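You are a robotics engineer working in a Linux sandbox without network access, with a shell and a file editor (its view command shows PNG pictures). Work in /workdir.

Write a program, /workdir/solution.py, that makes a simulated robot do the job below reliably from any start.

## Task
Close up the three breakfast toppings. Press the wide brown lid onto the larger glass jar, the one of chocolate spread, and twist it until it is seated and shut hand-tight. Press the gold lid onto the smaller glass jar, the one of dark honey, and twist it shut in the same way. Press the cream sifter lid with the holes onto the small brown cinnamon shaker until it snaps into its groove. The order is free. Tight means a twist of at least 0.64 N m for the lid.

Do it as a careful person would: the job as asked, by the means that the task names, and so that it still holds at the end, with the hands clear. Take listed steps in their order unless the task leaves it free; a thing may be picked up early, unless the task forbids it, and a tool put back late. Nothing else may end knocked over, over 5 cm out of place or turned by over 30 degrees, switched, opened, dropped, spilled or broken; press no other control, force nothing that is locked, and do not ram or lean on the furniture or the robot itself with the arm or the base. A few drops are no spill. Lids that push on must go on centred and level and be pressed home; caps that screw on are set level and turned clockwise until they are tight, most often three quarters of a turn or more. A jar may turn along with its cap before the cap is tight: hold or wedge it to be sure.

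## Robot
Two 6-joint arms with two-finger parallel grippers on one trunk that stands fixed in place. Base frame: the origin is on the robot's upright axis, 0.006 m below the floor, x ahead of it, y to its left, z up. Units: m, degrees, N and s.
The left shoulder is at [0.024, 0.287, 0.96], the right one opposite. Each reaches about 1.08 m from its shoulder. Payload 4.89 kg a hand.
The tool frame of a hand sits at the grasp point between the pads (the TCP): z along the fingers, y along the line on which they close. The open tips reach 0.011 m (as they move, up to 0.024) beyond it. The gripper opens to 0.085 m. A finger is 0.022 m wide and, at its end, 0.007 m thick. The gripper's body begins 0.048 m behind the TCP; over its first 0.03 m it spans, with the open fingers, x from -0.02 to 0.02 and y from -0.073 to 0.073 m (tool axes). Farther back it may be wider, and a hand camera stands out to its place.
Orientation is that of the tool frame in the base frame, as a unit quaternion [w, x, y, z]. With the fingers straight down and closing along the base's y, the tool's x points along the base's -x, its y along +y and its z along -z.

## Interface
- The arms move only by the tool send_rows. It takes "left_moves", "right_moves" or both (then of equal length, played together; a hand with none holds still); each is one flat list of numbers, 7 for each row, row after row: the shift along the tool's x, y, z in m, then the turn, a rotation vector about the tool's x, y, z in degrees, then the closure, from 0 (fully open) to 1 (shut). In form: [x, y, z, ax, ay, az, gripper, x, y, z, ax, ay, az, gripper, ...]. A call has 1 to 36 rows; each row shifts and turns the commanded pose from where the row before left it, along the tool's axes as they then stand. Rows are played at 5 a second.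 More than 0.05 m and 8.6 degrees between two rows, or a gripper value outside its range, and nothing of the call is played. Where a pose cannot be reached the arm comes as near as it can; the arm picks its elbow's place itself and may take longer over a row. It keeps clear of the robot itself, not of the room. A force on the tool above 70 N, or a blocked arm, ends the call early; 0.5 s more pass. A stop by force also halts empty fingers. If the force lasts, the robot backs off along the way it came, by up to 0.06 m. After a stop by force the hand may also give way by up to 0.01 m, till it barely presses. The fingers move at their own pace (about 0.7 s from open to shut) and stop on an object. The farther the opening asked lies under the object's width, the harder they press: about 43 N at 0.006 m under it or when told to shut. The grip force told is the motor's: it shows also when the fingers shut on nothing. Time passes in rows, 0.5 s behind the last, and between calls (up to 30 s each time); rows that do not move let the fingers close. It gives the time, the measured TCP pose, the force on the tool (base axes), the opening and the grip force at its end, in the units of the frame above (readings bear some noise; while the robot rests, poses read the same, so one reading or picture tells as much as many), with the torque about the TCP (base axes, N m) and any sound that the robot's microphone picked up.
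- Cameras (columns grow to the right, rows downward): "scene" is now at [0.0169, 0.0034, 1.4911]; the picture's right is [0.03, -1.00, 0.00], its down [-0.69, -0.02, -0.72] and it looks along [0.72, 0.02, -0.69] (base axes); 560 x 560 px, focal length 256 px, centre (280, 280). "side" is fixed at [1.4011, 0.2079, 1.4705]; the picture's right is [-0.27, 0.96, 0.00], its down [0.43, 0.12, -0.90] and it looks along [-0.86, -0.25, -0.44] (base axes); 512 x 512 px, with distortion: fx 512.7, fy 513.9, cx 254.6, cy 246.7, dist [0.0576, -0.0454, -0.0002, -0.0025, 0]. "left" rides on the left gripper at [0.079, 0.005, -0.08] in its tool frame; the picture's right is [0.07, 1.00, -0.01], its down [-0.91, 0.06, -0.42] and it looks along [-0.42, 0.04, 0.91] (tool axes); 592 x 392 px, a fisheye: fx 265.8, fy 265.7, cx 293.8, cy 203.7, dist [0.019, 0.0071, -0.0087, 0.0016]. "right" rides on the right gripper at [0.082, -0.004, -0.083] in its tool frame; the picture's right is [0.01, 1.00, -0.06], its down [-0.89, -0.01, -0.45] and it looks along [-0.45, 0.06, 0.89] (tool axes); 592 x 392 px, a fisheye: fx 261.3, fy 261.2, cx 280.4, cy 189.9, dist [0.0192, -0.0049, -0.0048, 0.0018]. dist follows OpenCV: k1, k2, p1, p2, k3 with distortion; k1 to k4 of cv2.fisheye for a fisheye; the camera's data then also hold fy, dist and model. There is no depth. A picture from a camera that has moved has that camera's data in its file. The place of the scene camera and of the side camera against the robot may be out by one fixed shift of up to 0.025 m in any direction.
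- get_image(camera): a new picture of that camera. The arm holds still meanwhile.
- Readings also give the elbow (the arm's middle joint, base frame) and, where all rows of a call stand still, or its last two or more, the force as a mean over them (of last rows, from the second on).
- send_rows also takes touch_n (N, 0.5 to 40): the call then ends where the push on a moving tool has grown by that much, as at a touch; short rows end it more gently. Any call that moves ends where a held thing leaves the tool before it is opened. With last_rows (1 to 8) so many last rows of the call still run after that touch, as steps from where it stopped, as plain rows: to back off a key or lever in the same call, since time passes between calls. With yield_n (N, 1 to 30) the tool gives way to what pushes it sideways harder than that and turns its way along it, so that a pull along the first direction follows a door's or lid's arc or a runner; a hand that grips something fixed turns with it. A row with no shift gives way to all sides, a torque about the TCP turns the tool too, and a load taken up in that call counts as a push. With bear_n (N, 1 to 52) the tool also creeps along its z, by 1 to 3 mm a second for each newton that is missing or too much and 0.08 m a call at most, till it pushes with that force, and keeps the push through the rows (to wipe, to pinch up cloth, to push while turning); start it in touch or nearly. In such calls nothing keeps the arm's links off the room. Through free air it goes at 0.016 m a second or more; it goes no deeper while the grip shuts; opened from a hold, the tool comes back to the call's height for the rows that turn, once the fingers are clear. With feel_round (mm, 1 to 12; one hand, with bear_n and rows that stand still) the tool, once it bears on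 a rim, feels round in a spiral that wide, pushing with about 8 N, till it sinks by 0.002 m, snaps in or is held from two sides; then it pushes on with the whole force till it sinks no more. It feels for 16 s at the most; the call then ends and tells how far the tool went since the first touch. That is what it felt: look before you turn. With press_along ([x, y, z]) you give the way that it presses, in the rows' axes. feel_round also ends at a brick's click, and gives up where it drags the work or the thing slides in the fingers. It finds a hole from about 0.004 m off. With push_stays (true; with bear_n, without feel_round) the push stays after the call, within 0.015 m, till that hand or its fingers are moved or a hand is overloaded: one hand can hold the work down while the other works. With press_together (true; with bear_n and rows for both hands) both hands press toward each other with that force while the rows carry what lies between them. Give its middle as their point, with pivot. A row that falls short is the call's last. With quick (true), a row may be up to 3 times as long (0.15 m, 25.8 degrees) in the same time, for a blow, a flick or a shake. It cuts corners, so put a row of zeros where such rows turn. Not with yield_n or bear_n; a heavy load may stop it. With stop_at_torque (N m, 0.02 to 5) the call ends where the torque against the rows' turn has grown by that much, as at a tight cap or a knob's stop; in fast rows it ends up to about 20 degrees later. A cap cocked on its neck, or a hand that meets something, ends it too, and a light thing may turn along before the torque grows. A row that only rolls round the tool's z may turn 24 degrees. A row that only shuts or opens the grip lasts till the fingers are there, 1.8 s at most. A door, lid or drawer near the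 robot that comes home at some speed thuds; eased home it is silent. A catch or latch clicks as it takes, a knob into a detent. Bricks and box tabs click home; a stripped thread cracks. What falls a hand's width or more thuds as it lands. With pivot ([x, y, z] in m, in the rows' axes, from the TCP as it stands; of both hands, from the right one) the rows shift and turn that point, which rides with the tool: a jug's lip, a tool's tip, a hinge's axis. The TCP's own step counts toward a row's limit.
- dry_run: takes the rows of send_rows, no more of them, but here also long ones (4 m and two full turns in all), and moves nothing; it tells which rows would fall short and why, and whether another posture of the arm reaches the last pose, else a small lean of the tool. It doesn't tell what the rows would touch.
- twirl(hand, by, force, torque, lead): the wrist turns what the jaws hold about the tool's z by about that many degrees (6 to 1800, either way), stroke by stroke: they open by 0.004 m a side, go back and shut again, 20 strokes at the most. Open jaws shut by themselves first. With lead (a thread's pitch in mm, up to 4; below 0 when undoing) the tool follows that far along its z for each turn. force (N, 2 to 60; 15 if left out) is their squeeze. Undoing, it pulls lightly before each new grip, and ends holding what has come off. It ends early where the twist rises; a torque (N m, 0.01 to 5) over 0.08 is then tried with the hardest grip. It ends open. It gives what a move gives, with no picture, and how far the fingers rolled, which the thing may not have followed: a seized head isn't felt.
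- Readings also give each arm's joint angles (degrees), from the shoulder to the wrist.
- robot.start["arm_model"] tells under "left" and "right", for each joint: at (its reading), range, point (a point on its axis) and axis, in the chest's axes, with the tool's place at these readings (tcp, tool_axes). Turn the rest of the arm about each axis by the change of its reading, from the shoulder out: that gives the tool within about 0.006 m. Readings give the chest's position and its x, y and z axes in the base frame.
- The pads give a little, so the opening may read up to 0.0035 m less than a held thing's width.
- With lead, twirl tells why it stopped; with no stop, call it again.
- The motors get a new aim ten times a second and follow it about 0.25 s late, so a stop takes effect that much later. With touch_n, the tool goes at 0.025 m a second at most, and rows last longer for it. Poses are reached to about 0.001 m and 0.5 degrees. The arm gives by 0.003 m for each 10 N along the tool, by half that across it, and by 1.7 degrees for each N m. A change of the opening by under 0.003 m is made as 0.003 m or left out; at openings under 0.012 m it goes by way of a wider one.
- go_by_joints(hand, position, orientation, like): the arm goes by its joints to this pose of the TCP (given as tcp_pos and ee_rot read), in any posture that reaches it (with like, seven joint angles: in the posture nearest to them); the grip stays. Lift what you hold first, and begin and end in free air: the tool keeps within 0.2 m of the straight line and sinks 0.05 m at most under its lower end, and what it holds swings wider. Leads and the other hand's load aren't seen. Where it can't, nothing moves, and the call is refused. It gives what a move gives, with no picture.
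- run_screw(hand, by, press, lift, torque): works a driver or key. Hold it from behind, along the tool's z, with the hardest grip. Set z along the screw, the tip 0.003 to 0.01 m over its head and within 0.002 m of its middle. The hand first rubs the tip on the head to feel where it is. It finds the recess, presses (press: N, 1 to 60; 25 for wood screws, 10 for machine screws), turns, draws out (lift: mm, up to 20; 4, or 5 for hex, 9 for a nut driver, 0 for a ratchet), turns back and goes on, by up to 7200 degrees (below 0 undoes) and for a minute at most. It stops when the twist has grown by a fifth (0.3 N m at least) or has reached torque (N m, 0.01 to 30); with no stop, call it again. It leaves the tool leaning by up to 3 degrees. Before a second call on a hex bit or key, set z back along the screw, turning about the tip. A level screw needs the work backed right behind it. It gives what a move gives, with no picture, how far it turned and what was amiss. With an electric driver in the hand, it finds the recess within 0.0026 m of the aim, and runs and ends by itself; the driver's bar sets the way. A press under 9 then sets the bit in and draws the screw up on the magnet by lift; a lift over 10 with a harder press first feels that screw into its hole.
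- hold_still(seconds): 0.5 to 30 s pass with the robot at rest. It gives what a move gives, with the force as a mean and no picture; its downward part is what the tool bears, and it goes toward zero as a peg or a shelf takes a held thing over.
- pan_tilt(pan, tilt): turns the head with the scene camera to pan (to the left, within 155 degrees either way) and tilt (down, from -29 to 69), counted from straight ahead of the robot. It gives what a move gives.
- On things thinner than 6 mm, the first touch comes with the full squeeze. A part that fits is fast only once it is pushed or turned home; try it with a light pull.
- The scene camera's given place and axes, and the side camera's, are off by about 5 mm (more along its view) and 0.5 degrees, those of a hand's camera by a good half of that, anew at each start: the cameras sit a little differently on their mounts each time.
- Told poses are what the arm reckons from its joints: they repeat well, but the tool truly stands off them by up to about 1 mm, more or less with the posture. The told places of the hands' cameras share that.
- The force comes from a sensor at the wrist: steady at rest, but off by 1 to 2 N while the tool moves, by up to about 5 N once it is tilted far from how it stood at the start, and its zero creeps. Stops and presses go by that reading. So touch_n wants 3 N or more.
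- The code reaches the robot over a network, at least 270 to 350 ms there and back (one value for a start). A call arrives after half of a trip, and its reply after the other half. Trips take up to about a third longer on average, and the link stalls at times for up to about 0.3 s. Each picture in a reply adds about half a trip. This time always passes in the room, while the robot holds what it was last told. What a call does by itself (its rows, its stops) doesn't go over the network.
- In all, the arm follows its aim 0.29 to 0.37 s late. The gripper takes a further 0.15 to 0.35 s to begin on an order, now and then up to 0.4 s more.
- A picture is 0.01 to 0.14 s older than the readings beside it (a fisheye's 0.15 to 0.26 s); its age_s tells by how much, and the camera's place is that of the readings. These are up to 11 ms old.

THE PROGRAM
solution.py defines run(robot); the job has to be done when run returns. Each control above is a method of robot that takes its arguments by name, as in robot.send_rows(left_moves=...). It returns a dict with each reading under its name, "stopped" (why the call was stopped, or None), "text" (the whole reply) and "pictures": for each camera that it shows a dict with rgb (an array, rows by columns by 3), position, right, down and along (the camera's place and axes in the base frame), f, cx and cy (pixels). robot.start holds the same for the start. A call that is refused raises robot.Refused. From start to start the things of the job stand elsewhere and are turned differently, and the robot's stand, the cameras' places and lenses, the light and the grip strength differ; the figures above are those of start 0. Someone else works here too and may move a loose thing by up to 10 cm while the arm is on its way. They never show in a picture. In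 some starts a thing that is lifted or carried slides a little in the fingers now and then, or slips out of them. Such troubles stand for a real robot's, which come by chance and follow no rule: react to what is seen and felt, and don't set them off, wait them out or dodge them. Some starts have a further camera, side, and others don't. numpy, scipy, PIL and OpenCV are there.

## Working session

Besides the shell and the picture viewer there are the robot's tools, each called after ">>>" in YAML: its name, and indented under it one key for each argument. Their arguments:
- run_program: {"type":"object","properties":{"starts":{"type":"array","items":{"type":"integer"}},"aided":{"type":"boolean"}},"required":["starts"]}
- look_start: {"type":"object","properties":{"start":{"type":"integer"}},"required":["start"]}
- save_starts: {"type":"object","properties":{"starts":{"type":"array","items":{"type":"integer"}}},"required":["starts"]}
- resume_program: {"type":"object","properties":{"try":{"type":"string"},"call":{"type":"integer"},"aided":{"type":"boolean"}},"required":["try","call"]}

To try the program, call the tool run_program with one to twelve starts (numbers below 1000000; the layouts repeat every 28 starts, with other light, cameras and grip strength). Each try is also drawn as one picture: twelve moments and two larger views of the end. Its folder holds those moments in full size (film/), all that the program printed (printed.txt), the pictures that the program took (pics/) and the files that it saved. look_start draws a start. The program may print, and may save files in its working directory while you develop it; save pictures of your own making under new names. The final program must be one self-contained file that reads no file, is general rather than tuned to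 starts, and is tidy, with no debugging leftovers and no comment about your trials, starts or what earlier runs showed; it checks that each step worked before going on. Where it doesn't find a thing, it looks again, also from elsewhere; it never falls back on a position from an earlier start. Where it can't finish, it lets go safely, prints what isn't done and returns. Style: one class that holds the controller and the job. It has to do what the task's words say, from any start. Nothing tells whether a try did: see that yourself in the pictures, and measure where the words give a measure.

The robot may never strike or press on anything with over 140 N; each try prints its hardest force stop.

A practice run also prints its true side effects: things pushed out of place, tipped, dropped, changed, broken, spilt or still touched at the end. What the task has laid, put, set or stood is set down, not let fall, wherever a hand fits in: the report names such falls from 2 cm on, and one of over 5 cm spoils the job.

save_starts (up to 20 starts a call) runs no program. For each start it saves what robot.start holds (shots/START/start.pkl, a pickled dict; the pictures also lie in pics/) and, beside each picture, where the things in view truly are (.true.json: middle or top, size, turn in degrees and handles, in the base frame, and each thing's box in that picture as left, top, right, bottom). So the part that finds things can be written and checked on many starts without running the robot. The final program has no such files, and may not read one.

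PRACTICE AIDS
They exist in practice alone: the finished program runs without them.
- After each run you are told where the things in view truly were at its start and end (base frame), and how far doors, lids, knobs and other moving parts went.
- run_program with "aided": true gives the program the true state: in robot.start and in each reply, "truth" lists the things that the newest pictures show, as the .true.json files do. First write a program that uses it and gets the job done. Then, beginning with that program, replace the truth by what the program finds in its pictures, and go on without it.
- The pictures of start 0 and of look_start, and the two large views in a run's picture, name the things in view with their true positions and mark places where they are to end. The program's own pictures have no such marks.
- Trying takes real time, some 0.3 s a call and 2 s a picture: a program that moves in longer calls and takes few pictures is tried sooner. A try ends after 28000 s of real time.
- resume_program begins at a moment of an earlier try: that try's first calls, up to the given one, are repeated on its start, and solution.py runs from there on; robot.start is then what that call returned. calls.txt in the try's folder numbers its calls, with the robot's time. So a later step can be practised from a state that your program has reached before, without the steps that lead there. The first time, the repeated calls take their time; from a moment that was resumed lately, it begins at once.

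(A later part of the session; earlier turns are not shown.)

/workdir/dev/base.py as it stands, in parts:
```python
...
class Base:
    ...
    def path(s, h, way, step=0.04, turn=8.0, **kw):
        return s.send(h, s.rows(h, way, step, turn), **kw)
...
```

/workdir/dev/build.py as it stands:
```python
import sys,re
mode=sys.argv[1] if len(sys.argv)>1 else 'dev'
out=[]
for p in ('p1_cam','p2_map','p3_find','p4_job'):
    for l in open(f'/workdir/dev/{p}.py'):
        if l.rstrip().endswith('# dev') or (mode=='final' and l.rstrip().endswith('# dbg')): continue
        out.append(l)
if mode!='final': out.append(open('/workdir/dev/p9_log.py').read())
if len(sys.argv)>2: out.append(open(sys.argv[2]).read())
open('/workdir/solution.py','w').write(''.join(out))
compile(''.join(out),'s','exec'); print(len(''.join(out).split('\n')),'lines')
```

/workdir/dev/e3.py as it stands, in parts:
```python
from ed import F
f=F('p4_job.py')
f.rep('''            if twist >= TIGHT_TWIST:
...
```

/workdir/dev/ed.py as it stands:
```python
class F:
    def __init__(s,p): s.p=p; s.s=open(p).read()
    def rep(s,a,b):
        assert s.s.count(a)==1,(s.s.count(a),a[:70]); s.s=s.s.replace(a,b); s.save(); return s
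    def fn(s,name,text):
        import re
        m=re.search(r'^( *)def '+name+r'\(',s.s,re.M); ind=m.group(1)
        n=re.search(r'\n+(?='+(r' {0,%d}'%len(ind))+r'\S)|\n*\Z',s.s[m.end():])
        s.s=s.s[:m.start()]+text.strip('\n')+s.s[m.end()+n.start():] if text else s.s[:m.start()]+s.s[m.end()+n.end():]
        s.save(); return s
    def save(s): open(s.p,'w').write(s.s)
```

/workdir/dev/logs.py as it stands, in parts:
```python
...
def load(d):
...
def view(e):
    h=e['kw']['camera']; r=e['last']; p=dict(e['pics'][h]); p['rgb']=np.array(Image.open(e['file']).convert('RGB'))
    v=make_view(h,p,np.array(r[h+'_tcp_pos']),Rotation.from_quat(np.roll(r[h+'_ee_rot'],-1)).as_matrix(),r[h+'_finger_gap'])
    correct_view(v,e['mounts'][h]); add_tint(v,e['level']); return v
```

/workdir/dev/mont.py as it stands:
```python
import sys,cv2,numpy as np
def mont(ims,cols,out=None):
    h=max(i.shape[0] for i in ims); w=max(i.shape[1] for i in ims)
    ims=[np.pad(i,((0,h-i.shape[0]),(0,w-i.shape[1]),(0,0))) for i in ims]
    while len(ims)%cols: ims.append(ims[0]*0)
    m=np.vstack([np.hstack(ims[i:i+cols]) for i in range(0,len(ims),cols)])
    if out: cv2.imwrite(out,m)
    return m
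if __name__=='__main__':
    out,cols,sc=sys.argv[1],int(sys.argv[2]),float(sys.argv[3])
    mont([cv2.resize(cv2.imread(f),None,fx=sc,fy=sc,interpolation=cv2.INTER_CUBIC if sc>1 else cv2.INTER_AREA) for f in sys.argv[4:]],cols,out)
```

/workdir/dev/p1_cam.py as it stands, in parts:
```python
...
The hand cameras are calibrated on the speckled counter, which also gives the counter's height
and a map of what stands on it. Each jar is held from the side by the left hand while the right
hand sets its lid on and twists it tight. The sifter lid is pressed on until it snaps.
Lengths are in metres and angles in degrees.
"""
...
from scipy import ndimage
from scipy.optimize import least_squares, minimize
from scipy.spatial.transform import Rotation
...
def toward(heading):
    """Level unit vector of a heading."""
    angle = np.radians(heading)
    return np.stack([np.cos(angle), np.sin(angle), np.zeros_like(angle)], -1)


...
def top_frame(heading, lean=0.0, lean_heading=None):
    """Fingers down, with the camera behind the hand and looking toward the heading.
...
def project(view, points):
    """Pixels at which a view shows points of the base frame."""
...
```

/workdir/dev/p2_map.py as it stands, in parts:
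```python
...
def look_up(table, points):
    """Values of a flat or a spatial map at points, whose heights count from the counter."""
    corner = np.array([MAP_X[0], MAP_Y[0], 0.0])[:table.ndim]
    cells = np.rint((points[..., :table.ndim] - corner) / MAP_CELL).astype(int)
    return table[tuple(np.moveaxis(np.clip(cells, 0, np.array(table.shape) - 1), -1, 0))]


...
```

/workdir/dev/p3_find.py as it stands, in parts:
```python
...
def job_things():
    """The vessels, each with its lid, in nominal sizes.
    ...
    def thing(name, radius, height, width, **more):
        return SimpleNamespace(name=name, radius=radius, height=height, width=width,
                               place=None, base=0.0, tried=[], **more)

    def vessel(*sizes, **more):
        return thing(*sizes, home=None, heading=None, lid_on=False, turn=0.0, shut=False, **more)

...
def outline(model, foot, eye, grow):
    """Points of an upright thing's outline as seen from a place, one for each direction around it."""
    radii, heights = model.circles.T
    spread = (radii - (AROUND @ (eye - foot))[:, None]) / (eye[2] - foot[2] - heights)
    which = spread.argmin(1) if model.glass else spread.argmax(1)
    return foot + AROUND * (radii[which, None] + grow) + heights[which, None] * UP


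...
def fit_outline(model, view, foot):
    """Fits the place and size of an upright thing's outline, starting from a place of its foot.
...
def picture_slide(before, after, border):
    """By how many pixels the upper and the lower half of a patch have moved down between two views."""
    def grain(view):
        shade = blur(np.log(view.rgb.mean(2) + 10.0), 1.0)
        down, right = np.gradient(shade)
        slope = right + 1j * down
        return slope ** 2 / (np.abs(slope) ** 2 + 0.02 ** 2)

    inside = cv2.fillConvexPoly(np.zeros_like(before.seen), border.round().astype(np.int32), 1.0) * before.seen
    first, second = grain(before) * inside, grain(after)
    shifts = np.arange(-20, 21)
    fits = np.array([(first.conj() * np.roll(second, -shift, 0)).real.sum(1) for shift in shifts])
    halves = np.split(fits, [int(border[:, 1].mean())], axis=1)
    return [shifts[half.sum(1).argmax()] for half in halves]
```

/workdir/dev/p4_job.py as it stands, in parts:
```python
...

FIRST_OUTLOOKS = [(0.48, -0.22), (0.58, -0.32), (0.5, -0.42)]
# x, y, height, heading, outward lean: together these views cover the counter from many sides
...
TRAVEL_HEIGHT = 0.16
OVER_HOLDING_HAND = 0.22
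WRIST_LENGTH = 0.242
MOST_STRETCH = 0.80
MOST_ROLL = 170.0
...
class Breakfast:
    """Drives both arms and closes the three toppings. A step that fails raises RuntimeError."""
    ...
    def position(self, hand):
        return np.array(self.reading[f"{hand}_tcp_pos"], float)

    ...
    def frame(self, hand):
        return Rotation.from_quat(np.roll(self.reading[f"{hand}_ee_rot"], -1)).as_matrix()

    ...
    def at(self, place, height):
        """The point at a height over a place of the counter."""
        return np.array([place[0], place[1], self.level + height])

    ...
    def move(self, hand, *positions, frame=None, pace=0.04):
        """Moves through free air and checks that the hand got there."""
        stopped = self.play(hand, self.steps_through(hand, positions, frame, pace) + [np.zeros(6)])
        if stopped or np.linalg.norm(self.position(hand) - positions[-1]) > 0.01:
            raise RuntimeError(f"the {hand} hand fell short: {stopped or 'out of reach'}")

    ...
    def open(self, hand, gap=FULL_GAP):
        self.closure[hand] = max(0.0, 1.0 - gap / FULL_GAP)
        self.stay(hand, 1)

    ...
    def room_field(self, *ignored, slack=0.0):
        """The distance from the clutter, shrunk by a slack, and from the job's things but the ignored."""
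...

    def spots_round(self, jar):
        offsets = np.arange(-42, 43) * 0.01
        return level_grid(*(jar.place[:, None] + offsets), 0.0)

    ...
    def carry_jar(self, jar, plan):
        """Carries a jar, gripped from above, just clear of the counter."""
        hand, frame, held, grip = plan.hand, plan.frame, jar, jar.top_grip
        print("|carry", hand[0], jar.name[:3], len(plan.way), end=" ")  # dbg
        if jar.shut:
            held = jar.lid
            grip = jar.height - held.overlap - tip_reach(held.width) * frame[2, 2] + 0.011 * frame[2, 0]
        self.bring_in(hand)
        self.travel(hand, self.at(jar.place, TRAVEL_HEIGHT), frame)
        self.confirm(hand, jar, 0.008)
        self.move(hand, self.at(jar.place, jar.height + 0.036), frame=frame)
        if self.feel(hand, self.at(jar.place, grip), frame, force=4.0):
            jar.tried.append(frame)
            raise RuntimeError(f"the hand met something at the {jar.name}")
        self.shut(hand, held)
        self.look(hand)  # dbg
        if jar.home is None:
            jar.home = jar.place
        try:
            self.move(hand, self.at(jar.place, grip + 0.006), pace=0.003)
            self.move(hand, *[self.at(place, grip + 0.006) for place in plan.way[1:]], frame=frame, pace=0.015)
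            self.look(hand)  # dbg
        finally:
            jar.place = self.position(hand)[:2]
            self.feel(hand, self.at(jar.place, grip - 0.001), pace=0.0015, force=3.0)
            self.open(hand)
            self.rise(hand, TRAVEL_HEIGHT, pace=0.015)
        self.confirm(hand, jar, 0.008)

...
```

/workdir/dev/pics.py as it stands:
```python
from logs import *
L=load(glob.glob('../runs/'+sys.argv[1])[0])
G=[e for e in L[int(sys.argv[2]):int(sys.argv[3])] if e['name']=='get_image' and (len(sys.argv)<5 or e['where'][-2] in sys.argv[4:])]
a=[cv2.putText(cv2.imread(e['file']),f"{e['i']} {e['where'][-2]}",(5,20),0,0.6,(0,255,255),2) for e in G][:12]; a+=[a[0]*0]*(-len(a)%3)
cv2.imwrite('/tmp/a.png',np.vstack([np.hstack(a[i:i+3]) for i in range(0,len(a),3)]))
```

View /tmp/a.png

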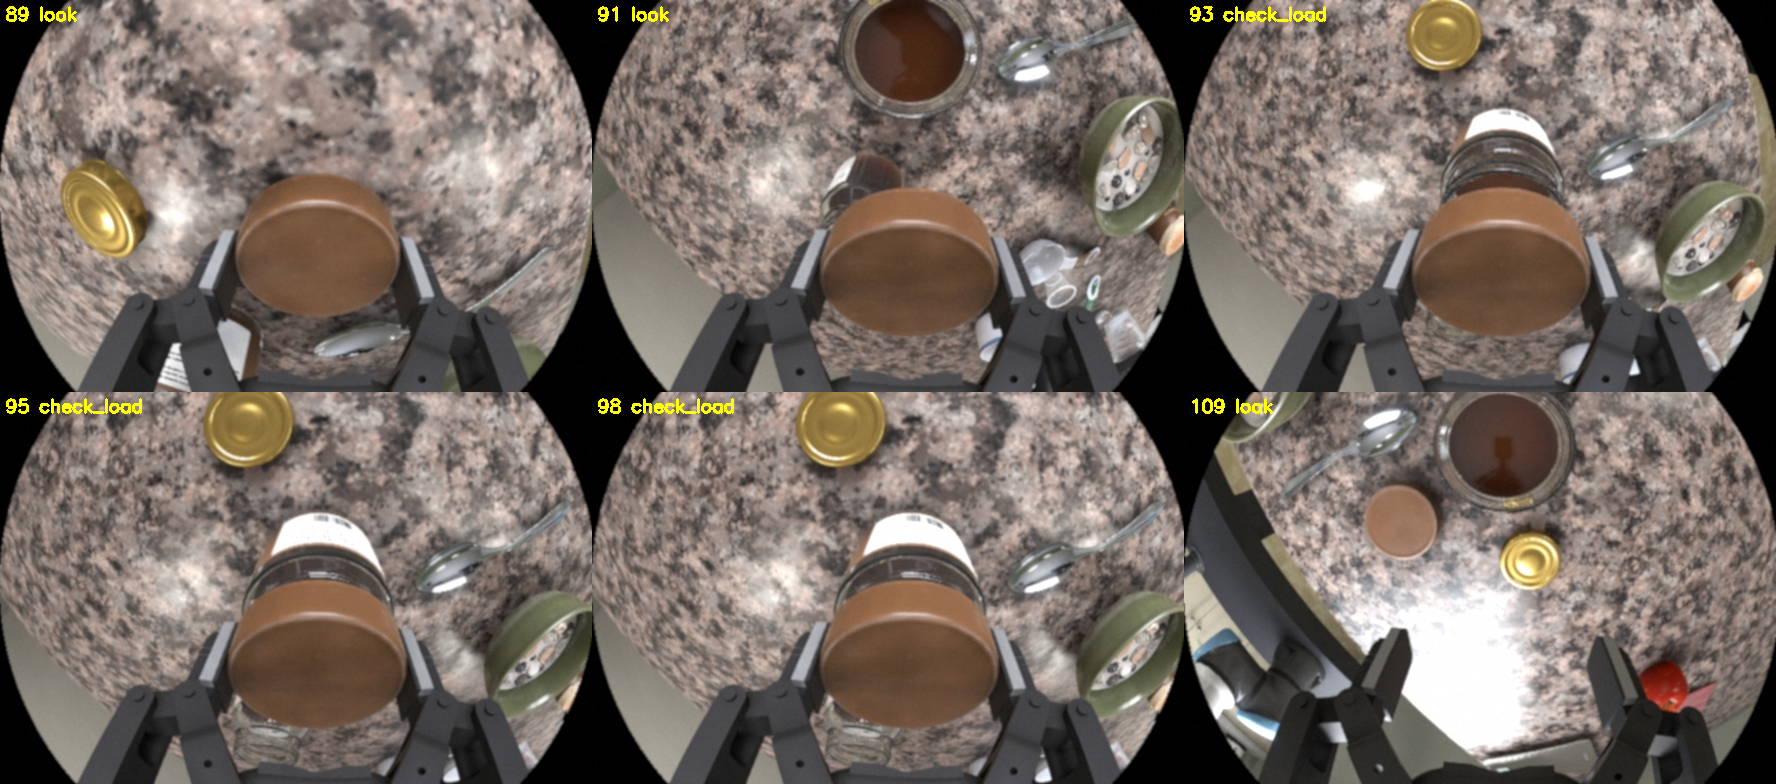

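```bash
cd /workdir/dev && cat > e4.py <<'EOF'
from ed import F
f=F('p4_job.py')
f.rep('''            self.move(hand, self.at(jar.place, grip + 0.006), pace=0.003)
            self.move(hand, *[self.at(place, grip + 0.006) for place in plan.way[1:]], frame=frame, pace=0.015)
''','''            self.move(hand, self.at(jar.place, grip + JAR_LIFT), pace=0.004)
            self.move(hand, *[self.at(place, grip + JAR_LIFT) for place in plan.way[1:]], frame=frame, pace=0.015)
''')
f.rep("self.at(jar.place, grip - 0.001), pace=0.0015, force=3.0)","self.at(jar.place, grip - 0.007), pace=0.0015, force=3.5)")
f.rep("OVER_HOLDING_HAND = 0.22\n","OVER_HOLDING_HAND = 0.22\nJAR_LIFT = 0.015\n")
g=F('p3_find.py')
g.rep('''    shifts = np.arange(-20, 21)
''','''    shifts = np.arange(-32, 33)
''')
g.rep('''    halves = np.split(fits, [int(border[:, 1].mean())], axis=1)
    return [shifts[half.sum(1).argmax()] for half in halves]''','''    near = np.abs(shifts - shifts[fits.sum(1).argmax()]) <= 14
    halves = np.split(fits[near], [int(border[:, 1].mean())], axis=1)
    return [shifts[near][half.sum(1).argmax()] for half in halves]''')
EOF
cp p3_find.py p3_old.py; python e4.py
cat > t22.py <<'EOF'
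from logs import *
import p3_old
n=0
for d in sorted(glob.glob('../runs/02[0-6]_*')+glob.glob('../runs/01[6-8]_*')):
    L=load(d); ref=None; out=[]
    for e in L:
        if e['name']!='get_image': continue
        if e['where'][-3:]==['pick_lid','look','picture']: ref=e; v=None
        elif 'check_load' in e['where'] and ref:
            if v is None:
                v=view(ref); lid=min((x.lid for x in job_things()),key=lambda l:abs(l.width-v.gap)+(v.camera=='left')*(l.name[0]!='s')+(v.camera!='left')*(l.name[0]=='s'))
                fit=fit_outline(lid.looks,v,np.r_[v.tcp[:2],ref['level']]); b=project(v,outline(lid.looks,fit.foot,v.position,0.001))
            w=SimpleNamespace(rgb=np.array(Image.open(e['file']).convert('RGB'),np.float32))
            o,nw=p3_old.picture_slide(v,w,b),picture_slide(v,w,b); n+=1
            if o!=nw or np.ptp(nw)>2: out.append((e['i'],lid.name[:3],list(map(int,o)),list(map(int,nw))))
    if out: print(d,out)
print(n)
EOF
OMP_NUM_THREADS=1 python t22.py
```

```text
../runs/020_start13 [(54, 'sif', [-8, -11], [-8, -11]), (56, 'sif', [-8, -11], [-8, -11])]
../runs/024_start18 [(107, 'bro', [5, 8], [5, 8]), (109, 'bro', [11, 16], [11, 16]), (143, 'bro', [6, 10], [6, 10]), (145, 'bro', [6, 10], [6, 10]), (148, 'bro', [6, 9], [6, 9])]
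../runs/026_start57 [(98, 'bro', [-19, 19], [20, 19])]
355
```

```bash
cd /workdir/dev && cat > x_drop.py <<'EOF'

_check = Breakfast.check_load
def check_load(self, hand):
    lid = self.loads[hand].lid
    if not hasattr(lid, 'tested'):
        lid.tested = True
        off = 0.0 if abs(self.robot.start['left_tcp_pos'][0] - 0.4403) < 0.0005 else 0.005
        print('|DROP', off, end=' ')
        self.move(hand, self.position(hand) - off * self.frame(hand)[:, 0], pace=0.02)
        self.open(hand)
        raise RuntimeError('test')
    _check(self, hand)
Breakfast.check_load = check_load
EOF
python build.py dev x_drop.py
```

```text
1456 lines
```

>>> run_program:
  starts: [0,3]
  aided: true

```text
start 0: the program ran to its end; ended at 897 s after 421 calls; force stops 0; side effects: none; picture: runs/027_start0/film.png
truly, at the start (base frame, m): cinnamon shaker middle [0.513, 0.22, 0.939], turned 12.0 degrees; choc spread jar middle [0.908, -0.032, 0.971], turned 110.0 degrees; honey jar middle [0.774, 0.035, 0.964], turned -3.0 degrees; breakfast bowl middle [0.515, 0.046, 0.949], turned 36.0 degrees; sifter lid middle [0.497, 0.317, 0.923], turned -3.0 degrees; quarter-cup measure middle [0.635, 0.198, 0.927], turned 129.0 degrees; glass measuring jug middle [0.502, 0.475, 0.963], turned 1.0 degrees; eggshell middle [0.639, 0.373, 0.929], turned 24.0 degrees; small plastic cup middle [0.731, 0.202, 0.934], turned -16.0 degrees; half-cup measure middle [0.7, 0.308, 0.932], turned -150.0 degrees; spoon middle [0.618, -0.064, 0.924], turned 13.0 degrees
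truly, at the end (base frame, m): cinnamon shaker middle [0.512, 0.219, 0.939], turned 11.0 degrees; choc spread jar middle [0.912, -0.037, 0.971], turned 109.0 degrees; honey jar middle [0.774, 0.036, 0.964], turned -6.0 degrees; glass measuring jug middle [0.502, 0.475, 0.963], turned 1.0 degrees; canister lid middle [0.742, 0.521, 1.05], turned 42.0 degrees; eggshell middle [0.639, 0.373, 0.929], turned 24.0 degrees; eggshell middle [0.668, 0.437, 0.937], turned 1.0 degrees; sifter lid middle [0.512, 0.219, 0.965], turned 0.0 degrees; kitchen scale middle [0.623, -0.709, 0.925], turned -88.0 degrees; half-cup measure middle [0.7, 0.308, 0.932], turned -150.0 degrees; oats canister middle [0.742, 0.521, 0.975], turned 42.0 degrees; kitchen scale tare button middle [0.539, -0.767, 0.935], slid to -0.0 (shut 0.0, open 0.002); quarter-cup measure middle [0.635, 0.198, 0.927], turned 129.0 degrees; small plastic cup middle [0.731, 0.202, 0.934], turned -16.0 degrees; blue-rimmed ramekin middle [0.812, 0.245, 0.947], turned 35.0 degrees; apple middle [0.878, -0.532, 0.949], turned 41.0 degrees
truly, parts that move: kitchen scale tare button slides from 0 (shut) to 2 (open) mm: -0 at the start, -0 to -0 on the way, -0 at the end; pantry cupboard drawer slides from 0 (shut) to 445 (open) mm: 0 at the start, 0 to 0 on the way, 0 at the end; top utensil unit drawer slides from 0 (shut) to 445 (open) mm: 0 at the start, 0 to 0 on the way, 0 at the end
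|picked sif 120 0.89 |DROP 0.0 Setback: test.
|lies on [0.5118 0.2193 0.9584] |picked sif 50 0.68 |d 0.6 ttttttt|f 25.0 |end 3.4 |carry r hon 17 |picked gol -70 0.78 |DROP 0.0 Setback: test.
|lies on [ 0.7842 -0.1253  1.0035] |picked gol 170 0.75 |d 0.7 t|pressed 7.8 |271:1.25 |carry r hon 17 Setback: the right hand fell short: stopped in row 11 (right hand): the held thing left the tool; the commanded pose is now the measured one.
|carry r hon 8 |carry r cho 12 |picked bro 170 0.68 |DROP 0.0 Setback: test.
|lies on [ 0.8197 -0.1432  1.0127] |picked bro 150 0.66 |d -0.7 tt|pressed 12.7 |272:0.99 |carry r cho 12

start 3: the program ran to its end; ended at 1070 s after 541 calls; force stops 0; side effects: none; picture: runs/027_start3/film.png
truly, at the start (base frame, m): cinnamon shaker middle [0.469, 0.183, 0.933], turned -27.0 degrees; choc spread jar middle [0.445, -0.241, 0.964], turned -29.0 degrees; honey jar middle [0.673, -0.241, 0.957], turned -35.0 degrees; lid middle [0.559, -0.309, 0.919], turned 0.0 degrees; breakfast bowl middle [0.468, 0.005, 0.943], turned -58.0 degrees; spoon middle [0.553, -0.081, 0.918], turned 37.0 degrees; lid middle [0.73, -0.342, 0.916], turned -1.0 degrees; quarter-cup measure middle [0.603, 0.106, 0.921], turned -180.0 degrees; sifter lid middle [0.518, 0.268, 0.917], turned -9.0 degrees
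truly, at the end (base frame, m): cinnamon shaker middle [0.482, 0.18, 0.933], turned -27.0 degrees; choc spread jar middle [0.445, -0.241, 0.964], turned -29.0 degrees; honey jar middle [0.676, -0.244, 0.957], turned -31.0 degrees; glass measuring jug middle [0.533, 0.419, 0.957], turned -44.0 degrees; lid middle [0.454, -0.24, 1.023], turned -1.0 degrees; canister lid middle [0.771, 0.489, 1.044], turned -5.0 degrees; eggshell middle [0.67, 0.354, 0.931], turned -6.0 degrees; eggshell middle [0.621, 0.311, 0.923], turned 32.0 degrees; apple middle [0.758, -0.564, 0.94], turned -11.0 degrees; sifter lid middle [0.536, 0.259, 0.917], turned -80.0 degrees; lid middle [0.676, -0.244, 1.002], turned 85.0 degrees; kitchen scale middle [0.486, -0.745, 0.918], turned -77.0 degrees; oats canister middle [0.771, 0.489, 0.968], turned -5.0 degrees; half-cup measure middle [0.637, 0.211, 0.926], turned -162.0 degrees; blue-rimmed ramekin middle [0.792, 0.253, 0.941], turned -1.0 degrees; kitchen scale tare button middle [0.415, -0.819, 0.928], slid to -0.0 (shut 0.0, open 0.002)
truly, parts that move: kitchen scale tare button slides from 0 (shut) to 2 (open) mm: -0 at the start, -0 to -0 on the way, -0 at the end; pantry cupboard drawer slides from 0 (shut) to 445 (open) mm: 0 at the start, 0 to 0 on the way, 0 at the end; top utensil unit drawer slides from 0 (shut) to 445 (open) mm: 0 at the start, 0 to 0 on the way, 0 at the end
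|picked sif 50 0.82 |DROP 0.005 Setback: test.
|picked sif 90 0.58 |d -0.1 ttttttttttttttSetback: the sifter lid does not go over the rim.
|picked sif 0 0.46 |d 0.0 ttttttttttttttSetback: the sifter lid does not go over the rim.
|picked gol -10 0.79 |DROP 0.005 Setback: test.
|lies on [ 0.677  -0.2449  0.997 ] |picked gol 130 0.44 |d 7.9 |pressed 7.9 |271:1.19 |picked bro 10 0.7 |DROP 0.005 Setback: test.
|lies on [ 0.452  -0.2409  1.0062] Setback: the brown lid is no longer where it was.
|lies on [ 0.4518 -0.2406  1.0062] Setback: the brown lid is no longer where it was.
|picked sif 90 0.62 |d 0.0 ttttttttttttttSetback: the sifter lid does not go over the rim.
|picked sif 40 0.56 |d 0.2 ttttttttttttttSetback: the sifter lid does not go over the rim.
|picked sif 80 0.61 |d 0.0 ttttttttttttttSetback: the sifter lid does not go over the rim.
|lies on [ 0.452  -0.2406  1.0062] Setback: the brown lid is no longer where it was.
|lies on [ 0.4502 -0.2407  1.0062] Setback: the brown lid is no longer where it was.
|lies on [ 0.4518 -0.2406  1.0062] Setback: the brown lid is no longer where it was.
Not done: the cinnamon shaker is not shut.
Not done: the chocolate-spread jar is not shut.
```

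```bash
cd /workdir/dev && python - <<'EOF'
from logs import *
n=0
for d in sorted(glob.glob('../runs/0*')):
    if not os.path.exists(d+'/log.pkl'): continue
    try: L=pickle.load(open(d+'/log.pkl','rb'))
    except Exception: continue
    n+=1
    for i,e in enumerate(L):
        r=e.get('read',{}) if isinstance(e,dict) else {}
        s=str(r.get('stopped')); h=str(r.get('heard',''))
        if 'left the tool' in s or 'thud' in h:
            hand='left' if 'left_moves' in e['kw'] else 'right'
            print(d[8:],i,'/'.join(e['where'][-2:]),s[:40],h,r.get(hand+'_tcp_pos'),len(e['kw'].get(hand+'_moves',[]))//7)
print(n)
EOF
python pics.py 027_start3 55 500 lid_lies_on pick_lid
```

```text
014_start0 48 travel/move stopped in row 3 (left hand): the held t  [0.5318, 0.2522, 1.0503] 6
014_start0 49 open/stay None thud [0.5201, -0.5003, 1.156] 1
015_start0 53 travel/move stopped in row 4 (left hand): the held t  [0.4952, 0.3169, 1.0085] 4
015_start0 70 set_lid_on/move stopped in row 6 (left hand): the held t  [0.4776, 0.2906, 0.996] 6
016_start10 51 travel/move stopped in row 6 (left hand): the held t  [0.5457, 0.4136, 1.0013] 6
018_start5 180 open/stay None thud [0.6529, -0.1629, 1.0548] 1
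022_start25 107 set_lid_on/move stopped in row 6 (right hand): the held   [0.5405, -0.3171, 1.0355] 19
027_start0 244 carry_jar/move stopped in row 11 (right hand): the held  [0.7818, -0.0198, 1.0395] 17
91Traceback (most recent call last):
  File "/workdir/dev/pics.py", line 4, in <module>
    a=[cv2.putText(cv2.imread(e['file']),f"{e['i']} {e['where'][-2]}",(5,20),0,0.6,(0,255,255),2) for e in G][:12]; a+=[a[0]*0]*(-len(a)%3)
                                                                                                                        ~^^^
IndexError: list index out of range
```

View /tmp/a.png

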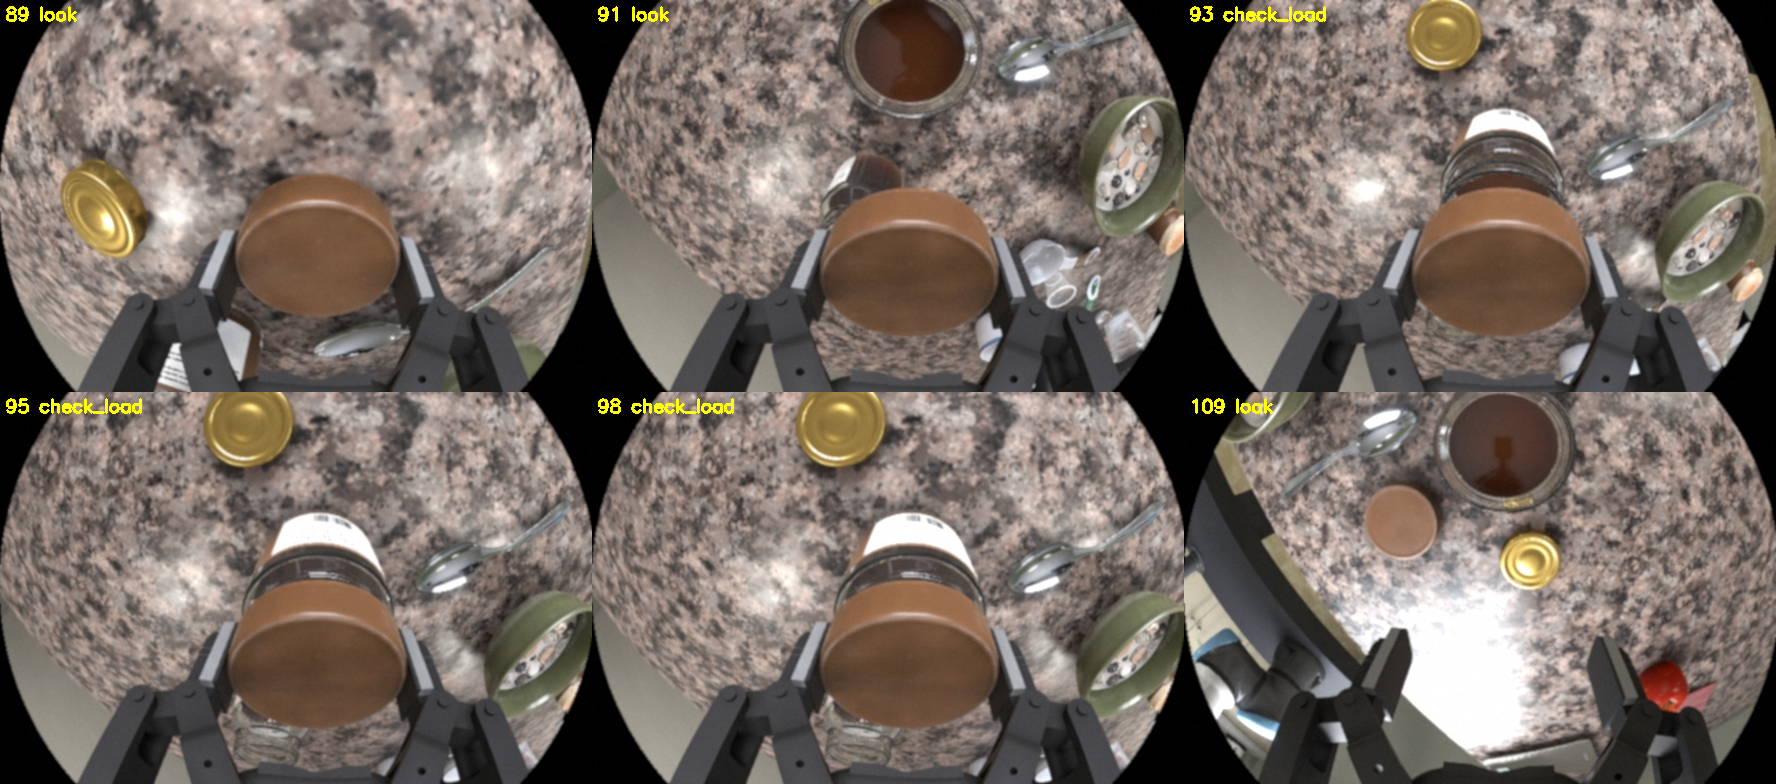

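```bash
cd /workdir/dev && cat > e5.py <<'EOF'
from ed import F
F('p1_cam.py').rep('''and a map of what stands on it. Each jar is held from the side by the left hand while the right
hand sets its lid on and twists it tight. The sifter lid is pressed on until it snaps.
''','''and a map of what stands on it. The left hand presses the sifter lid on until it snaps. The right
hand presses each jar's lid on and twists it tight while the left hand holds the jar from the
side. A jar that stands badly for this is carried to a free spot and put back afterwards.
''')
F('p4_job.py').rep("FIRST_OUTLOOKS = [","# x, y of the high views that give a first measure of the counter's height\nFIRST_OUTLOOKS = [")
F('p4_job.py').rep("{stopped or 'out of reach'}","{stopped or 'it is off its aim'}")
EOF
python e5.py; python build.py final; cd ..; awk 'length>120{print FILENAME": "FNR": "length}' solution.py; grep -n "print\|dbg\|truth\|open(\"\|pickle\|# " solution.py | grep -v "# ---"; python - <<'EOF'
import ast,re,collections
s=open('/workdir/solution.py').read(); t=ast.parse(s)
w=collections.Counter(re.findall(r'[A-Za-z_]\w*',s))
names=set()
for n in ast.walk(t):
    if isinstance(n,(ast.FunctionDef,ast.ClassDef)): names.add(n.name)
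    if isinstance(n,ast.Name) and isinstance(n.ctx,ast.Store): names.add(n.id)
    if isinstance(n,ast.alias): names.add(n.asname or n.name)
    if isinstance(n,ast.Attribute) and isinstance(n.ctx,ast.Store): names.add(n.attr)
print([n for n in names if w[n]<2])
for f in ast.walk(t):
    if isinstance(f,ast.FunctionDef):
        ld={n.id for n in ast.walk(f) if isinstance(n,ast.Name) and isinstance(n.ctx,ast.Load)}
        st={n.id for n in ast.walk(f) if isinstance(n,ast.Name) and isinstance(n.ctx,ast.Store)}|{a.arg for a in f.args.args}
        if st-ld-{'_'}: print(f.name,st-ld-{'_'})
EOF
sed -n '/the robot and the job/,/^class/p' solution.py
```

```text
1400 lines
564:# x, y of the high views that give a first measure of the counter's height
566:# x, y, height, heading, outward lean: together these views cover the counter from many sides
1113:        self.open("left", shaker.lid.width + FINGER_PLAY)
1298:        self.open("left")
1325:            self.open("right", lid.width + FINGER_PLAY)
1361:                print(f"While letting go: {trouble}.")
1370:                print(f"Setback: {trouble}.")
1393:                print(f"Not done: the {vessel.name} is not shut.")
1395:                print(f"Not done: the {vessel.name} is not back in its place.")
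['minimize', '__init__']
spots_round {'self'}
# ---------------------------------------------------------------- the robot and the job

# x, y of the high views that give a first measure of the counter's height
FIRST_OUTLOOKS = [(0.48, -0.22), (0.58, -0.32), (0.5, -0.42)]
# x, y, height, heading, outward lean: together these views cover the counter from many sides
OUTLOOKS = {
    "left": [(0.52, 0.14, 0.17, 70, 0), (0.48, 0.30, 0.21, 0, 0), (0.49, 0.42, 0.22, -70, 0),
             (0.62, 0.29, 0.20, -80, 0), (0.70, 0.14, 0.19, -150, 20)],
    "right": [(0.52, -0.33, 0.20, 0, 0), (0.60, -0.08, 0.17, -50, 0), (0.76, 0.0, 0.20, 15, 10),
              (0.78, -0.46, 0.20, 40, 0), (0.72, -0.32, 0.17, 70, 0), (0.58, -0.27, 0.20, 110, 0),
              (0.83, -0.2, 0.19, 135, 15), (0.85, 0.0, 0.19, 165, 35)]}
MIDDLE_HEADINGS = {"left": -10.0, "right": 15.0}
LOOKING_FRAMES = {"left": top_frame(70.0), "right": top_frame(-120.0)}
LOOKING_HEIGHTS = {"left": 0.185, "right": 0.16}
GLARE_HEADING = -128.0
TRAVEL_HEIGHT = 0.16
OVER_HOLDING_HAND = 0.22
JAR_LIFT = 0.015
WRIST_LENGTH = 0.242
MOST_STRETCH = 0.80
MOST_ROLL = 170.0
FINGER_PLAY = 0.014
WIDTH_PLAY = 0.0075
GRIP_OVER_BAND = 0.026
HALF_STROKE = 32.0
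LEAST_TURN = 150.0
TIGHT_TWIST = 0.95
WORK_AREA = (0.65, -0.15)
PARKING_COST = 0.35
ATTEMPTS = 3


class Breakfast:
```

```bash
cd /workdir/dev && cat > e6.py <<'EOF'
from ed import F
import re
F('p1_cam.py').rep("import least_squares, minimize","import least_squares")
f=F('p4_job.py')
a=f.s.index('MIDDLE_HEADINGS = '); b=f.s.index('\n\nclass Breakfast')
f.s=f.s[:a]+'''
# close looks: the hands' frames and heights, and the heading at which glare hides a lid's edge
LOOKING_FRAMES = {"left": top_frame(70.0), "right": top_frame(-120.0)}
LOOKING_HEIGHTS = {"left": 0.185, "right": 0.16}
GLARE_HEADING = -128.0

# the arms: TCP to wrist, the farthest reach of upper arm and forearm, and the wrists' range of roll
WRIST_LENGTH = 0.242
MOST_STRETCH = 0.80
MIDDLE_HEADINGS = {"left": -10.0, "right": 15.0}
MOST_ROLL = 170.0

# heights over the counter
TRAVEL_HEIGHT = 0.16
OVER_HOLDING_HAND = 0.22
JAR_LIFT = 0.015

# grips: the opening beyond a thing's width, the width's tolerance, and the TCP over the sifter's foot
FINGER_PLAY = 0.014
WIDTH_PLAY = 0.0075
GRIP_OVER_BAND = 0.026

# twisting: a lid is shut once it has run down its thread and bears a twist (N m) well over 0.64
HALF_STROKE = 32.0
LEAST_TURN = 150.0
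TIGHT_TWIST = 0.95

# planning: where both hands reach well, and the charge for moving the other jar aside
WORK_AREA = (0.65, -0.15)
PARKING_COST = 0.35
ATTEMPTS = 3
'''+f.s[b:]
f.rep('''    def spots_round(self, jar):
''','''    @staticmethod
    def spots_round(jar):
        """A grid of spots on the counter with a jar at its middle."""
''')
EOF
python e6.py
cat > x_move.py <<'EOF'

_rng = np.random.default_rng(1); _done = set()
def _shift(self, key, thing):
    if (key, thing.name) not in _done:
        _done.add((key, thing.name))
        field = self.room_field(thing)
        for _ in range(200):
            p = thing.place + _rng.uniform(0.04, 0.1) * toward(_rng.uniform(0, 360))[:2]
            if look_up(field[..., 0], p) > thing.radius + 0.01 and look_up(self.free, p):
                print('|MOVE', key, thing.name[:3], np.round(p - thing.place, 2), end=' '); thing.place = p; return
_plan_lid = Breakfast.plan_lid; _carry = Breakfast.bring_to_work; _sv = Breakfast.survey
def plan_lid(self, hand, vessel):
    _shift(self, 'l', vessel if ('l', vessel.lid.name) in _done else vessel.lid); return _plan_lid(self, hand, vessel)
def bring(self, jar, other):
    _shift(self, 'c', jar); _carry(self, jar, other)
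def sv(self):
    _sv(self)
    for t in self.things: _shift(self, 's', t)
Breakfast.plan_lid = plan_lid; Breakfast.bring_to_work = bring; Breakfast.survey = sv
EOF
python build.py dev x_move.py
```

```text
1478 lines
```

>>> run_program:
  starts: [5,8]
  aided: true

```text
start 5: the program ran to its end; ended at 1111 s after 475 calls; force stops 0; side effects: none; picture: runs/028_start5/film.png
truly, at the start (base frame, m): cinnamon shaker middle [0.522, 0.203, 0.937], turned 110.0 degrees; choc spread jar middle [0.735, -0.177, 0.969], turned -87.0 degrees; honey jar middle [0.879, -0.248, 0.962], turned -169.0 degrees; lid middle [0.561, -0.283, 0.924], turned -1.0 degrees; breakfast bowl middle [0.534, 0.027, 0.947], turned -32.0 degrees; lid middle [0.703, -0.322, 0.921], turned -6.0 degrees; spoon middle [0.58, -0.089, 0.922], turned 8.0 degrees; sifter lid middle [0.53, 0.319, 0.921], turned -10.0 degrees; quarter-cup measure middle [0.652, 0.085, 0.925], turned 130.0 degrees; eggshell middle [0.671, 0.321, 0.927], turned -52.0 degrees; small plastic cup middle [0.746, 0.123, 0.932], turned -7.0 degrees; half-cup measure middle [0.711, 0.221, 0.93], turned -150.0 degrees; glass measuring jug middle [0.593, 0.453, 0.961], turned 49.0 degrees
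truly, at the end (base frame, m): cinnamon shaker middle [0.521, 0.203, 0.937], turned 110.0 degrees; choc spread jar middle [0.736, -0.177, 0.969], turned -90.0 degrees; honey jar middle [0.88, -0.246, 0.962], turned -171.0 degrees; glass measuring jug middle [0.593, 0.453, 0.961], turned 49.0 degrees; kitchen scale tare button middle [0.419, -0.655, 0.933], slid to -0.0 (shut 0.0, open 0.002); kitchen scale middle [0.515, -0.691, 0.923], turned -143.0 degrees; sifter lid middle [0.521, 0.203, 0.963], turned -10.0 degrees; eggshell middle [0.671, 0.321, 0.927], turned -52.0 degrees; eggshell middle [0.716, 0.367, 0.934], turned -7.0 degrees; apple middle [0.767, -0.584, 0.947], turned -21.0 degrees; canister lid middle [0.819, 0.501, 1.048], turned -6.0 degrees; half-cup measure middle [0.711, 0.221, 0.93], turned -150.0 degrees; oats canister middle [0.819, 0.501, 0.973], turned -6.0 degrees; lid middle [0.736, -0.177, 1.017], turned 86.0 degrees; small plastic cup middle [0.746, 0.123, 0.932], turned -7.0 degrees; pot holder middle [0.766, -0.784, 0.917], its own corners [[0.85, -0.901, 0.917], [0.89, -0.717, 0.916], [0.688, -0.672, 0.917], [0.647, -0.856, 0.918]], 100% lying open
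truly, parts that move: kitchen scale tare button slides from 0 (shut) to 2 (open) mm: -0 at the start, -0 to -0 on the way, -0 at the end; top utensil unit drawer slides from 0 (shut) to 445 (open) mm: 0 at the start, 0 to 0 on the way, 0 at the end; pantry cupboard drawer slides from 0 (shut) to 445 (open) mm: 0 at the start, 0 to 0 on the way, 0 at the end
|MOVE s sif [ 0.07 -0.02] |MOVE s bro [ 0.05 -0.02] |MOVE s gol [0.07 0.01] |MOVE s cin [-0.    0.05] |MOVE s cho [ 0.07 -0.01] |MOVE s hon [-0.02 -0.1 ] |MOVE l sif [ 0.05 -0.01] Setback: the sifter lid is no longer where it was.
|MOVE l cin [0.05 0.05] |picked sif 120 0.76 Setback: the cinnamon shaker is no longer where it was.
|picked sif 60 0.84 |d -0.1 tt|f 25.0 |f 40.0 |end 3.9 |MOVE c cho [ 0.01 -0.08] |MOVE l bro [-0.04 -0.01] Setback: the brown lid is no longer where it was.
|MOVE l cho [0.06 0.03] |picked bro 170 0.66 Setback: the chocolate-spread jar is no longer where it was.
|picked bro -60 0.78 |d 13.4 |pressed 13.4 |275:0.97 |MOVE c hon [ 0.05 -0.06] |carry r hon 36 Setback: the honey jar is no longer where it was.
|carry r hon 36 |MOVE l gol [-0.    0.08] Setback: there is no room to take the gold lid to its place.
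|MOVE l hon [-0.09 -0.01] |picked gol 10 0.8 Setback: the honey jar is no longer where it was.
|carry r hon 36 |carry r hon 36 |picked gol 60 0.8 |d -0.1 tt|pressed 7.6 |275:1.24 |carry r hon 34

start 8: the program ran to its end; ended at 1317 s after 575 calls; force stops 0; side effects: none; picture: runs/028_start8/film.png
truly, at the start (base frame, m): cinnamon shaker middle [0.44, 0.248, 0.932], turned -76.0 degrees; choc spread jar middle [0.8, -0.035, 0.964], turned 104.0 degrees; honey jar middle [0.755, 0.085, 0.957], turned 102.0 degrees; half-cup measure middle [0.552, 0.311, 0.925], turned -130.0 degrees; sifter lid middle [0.413, 0.369, 0.916], turned 10.0 degrees; lid middle [0.519, -0.149, 0.919], turned 6.0 degrees; glass measuring jug middle [0.385, 0.478, 0.956], turned 9.0 degrees; spoon middle [0.528, -0.028, 0.917], turned 37.0 degrees; eggshell middle [0.54, 0.441, 0.922], turned -24.0 degrees; breakfast bowl middle [0.473, 0.112, 0.942], turned 25.0 degrees; small plastic cup middle [0.665, 0.262, 0.927], turned 30.0 degrees; eggshell middle [0.575, 0.489, 0.929], turned 5.0 degrees; canister lid middle [0.611, 0.608, 1.043], turned 32.0 degrees; quarter-cup measure middle [0.64, 0.178, 0.92], turned 138.0 degrees; oats canister middle [0.611, 0.608, 0.968], turned 32.0 degrees
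truly, at the end (base frame, m): cinnamon shaker middle [0.44, 0.248, 0.932], turned -76.0 degrees; choc spread jar middle [0.804, -0.036, 0.964], turned 98.0 degrees; honey jar middle [0.754, 0.084, 0.957], turned 96.0 degrees; canister lid middle [0.611, 0.608, 1.043], turned 32.0 degrees; half-cup measure middle [0.552, 0.311, 0.925], turned -130.0 degrees; eggshell middle [0.54, 0.441, 0.922], turned -24.0 degrees; kitchen scale middle [0.619, -0.657, 0.918], turned -83.0 degrees; eggshell middle [0.575, 0.489, 0.929], turned 5.0 degrees; glass measuring jug middle [0.385, 0.478, 0.956], turned 9.0 degrees; sifter lid middle [0.44, 0.248, 0.958], turned 10.0 degrees; kitchen scale tare button middle [0.541, -0.722, 0.928], slid to -0.0 (shut 0.0, open 0.002); oats canister middle [0.611, 0.608, 0.968], turned 32.0 degrees; small plastic cup middle [0.665, 0.262, 0.927], turned 30.0 degrees; blue-rimmed ramekin middle [0.773, 0.388, 0.94], turned 6.0 degrees; quarter-cup measure middle [0.64, 0.178, 0.92], turned 138.0 degrees; breakfast bowl middle [0.473, 0.112, 0.942], turned 25.0 degrees
truly, parts that move: kitchen scale tare button slides from 0 (shut) to 2 (open) mm: -0 at the start, -0 to -0 on the way, -0 at the end; pantry cupboard drawer slides from 0 (shut) to 445 (open) mm: 0 at the start, 0 to 0 on the way, 0 at the end; top utensil unit drawer slides from 0 (shut) to 445 (open) mm: 0 at the start, 0 to 0 on the way, 0 at the end
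|MOVE s sif [ 0.07 -0.02] |MOVE s bro [ 0.05 -0.02] |MOVE s gol [-0.05  0.03] |MOVE s cin [-0.04  0.03] |MOVE s cho [ 0.07 -0.01] |MOVE s hon [-0.02 -0.1 ] |MOVE l sif [ 0.05 -0.01] Setback: the sifter lid is no longer where it was.
|MOVE l cin [0.05 0.08] |picked sif 130 0.76 Setback: the cinnamon shaker is no longer where it was.
|picked sif 70 0.75 |d 3.2 |f 25.0 |end 4.4 |MOVE c hon [0.04 0.07] |carry r hon 27 Setback: the honey jar is no longer where it was.
|carry r hon 19 |MOVE l gol [0.06 0.  ] Setback: the gold lid is no longer where it was.
|MOVE l hon [-0.05  0.03] |picked gol -70 0.76 Setback: the honey jar is no longer where it was.
|carry r hon 19 |MOVE c cho [-0.03 -0.03] |carry r cho 13 Setback: the chocolate-spread jar is no longer where it was.
|carry r cho 16 |MOVE l bro [-0.01 -0.06] Setback: the brown lid is no longer where it was.
|MOVE l cho [-0.07  0.03] |picked bro 20 0.61 Setback: the chocolate-spread jar is no longer where it was.
|carry r cho 16 |carry r hon 19 |picked gol 30 0.78 |d 7.4 |pressed 7.0 |272:0.54 |278:0.95 |carry r hon 19 |carry r cho 8 |picked bro 120 0.71 |d 13.1 |pressed 13.2 |276:1.10 |carry r cho 8
```

```bash
cd /workdir/dev && python build.py final && awk 'length>120' ../solution.py | wc -l && grep -c "dbg\|pickle\|truth" ../solution.py; md5sum ../solution.py
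```

```text
1414 lines
0
0
e41be77d565ab9b225be36a7ba4ac9b7  ../solution.py
```

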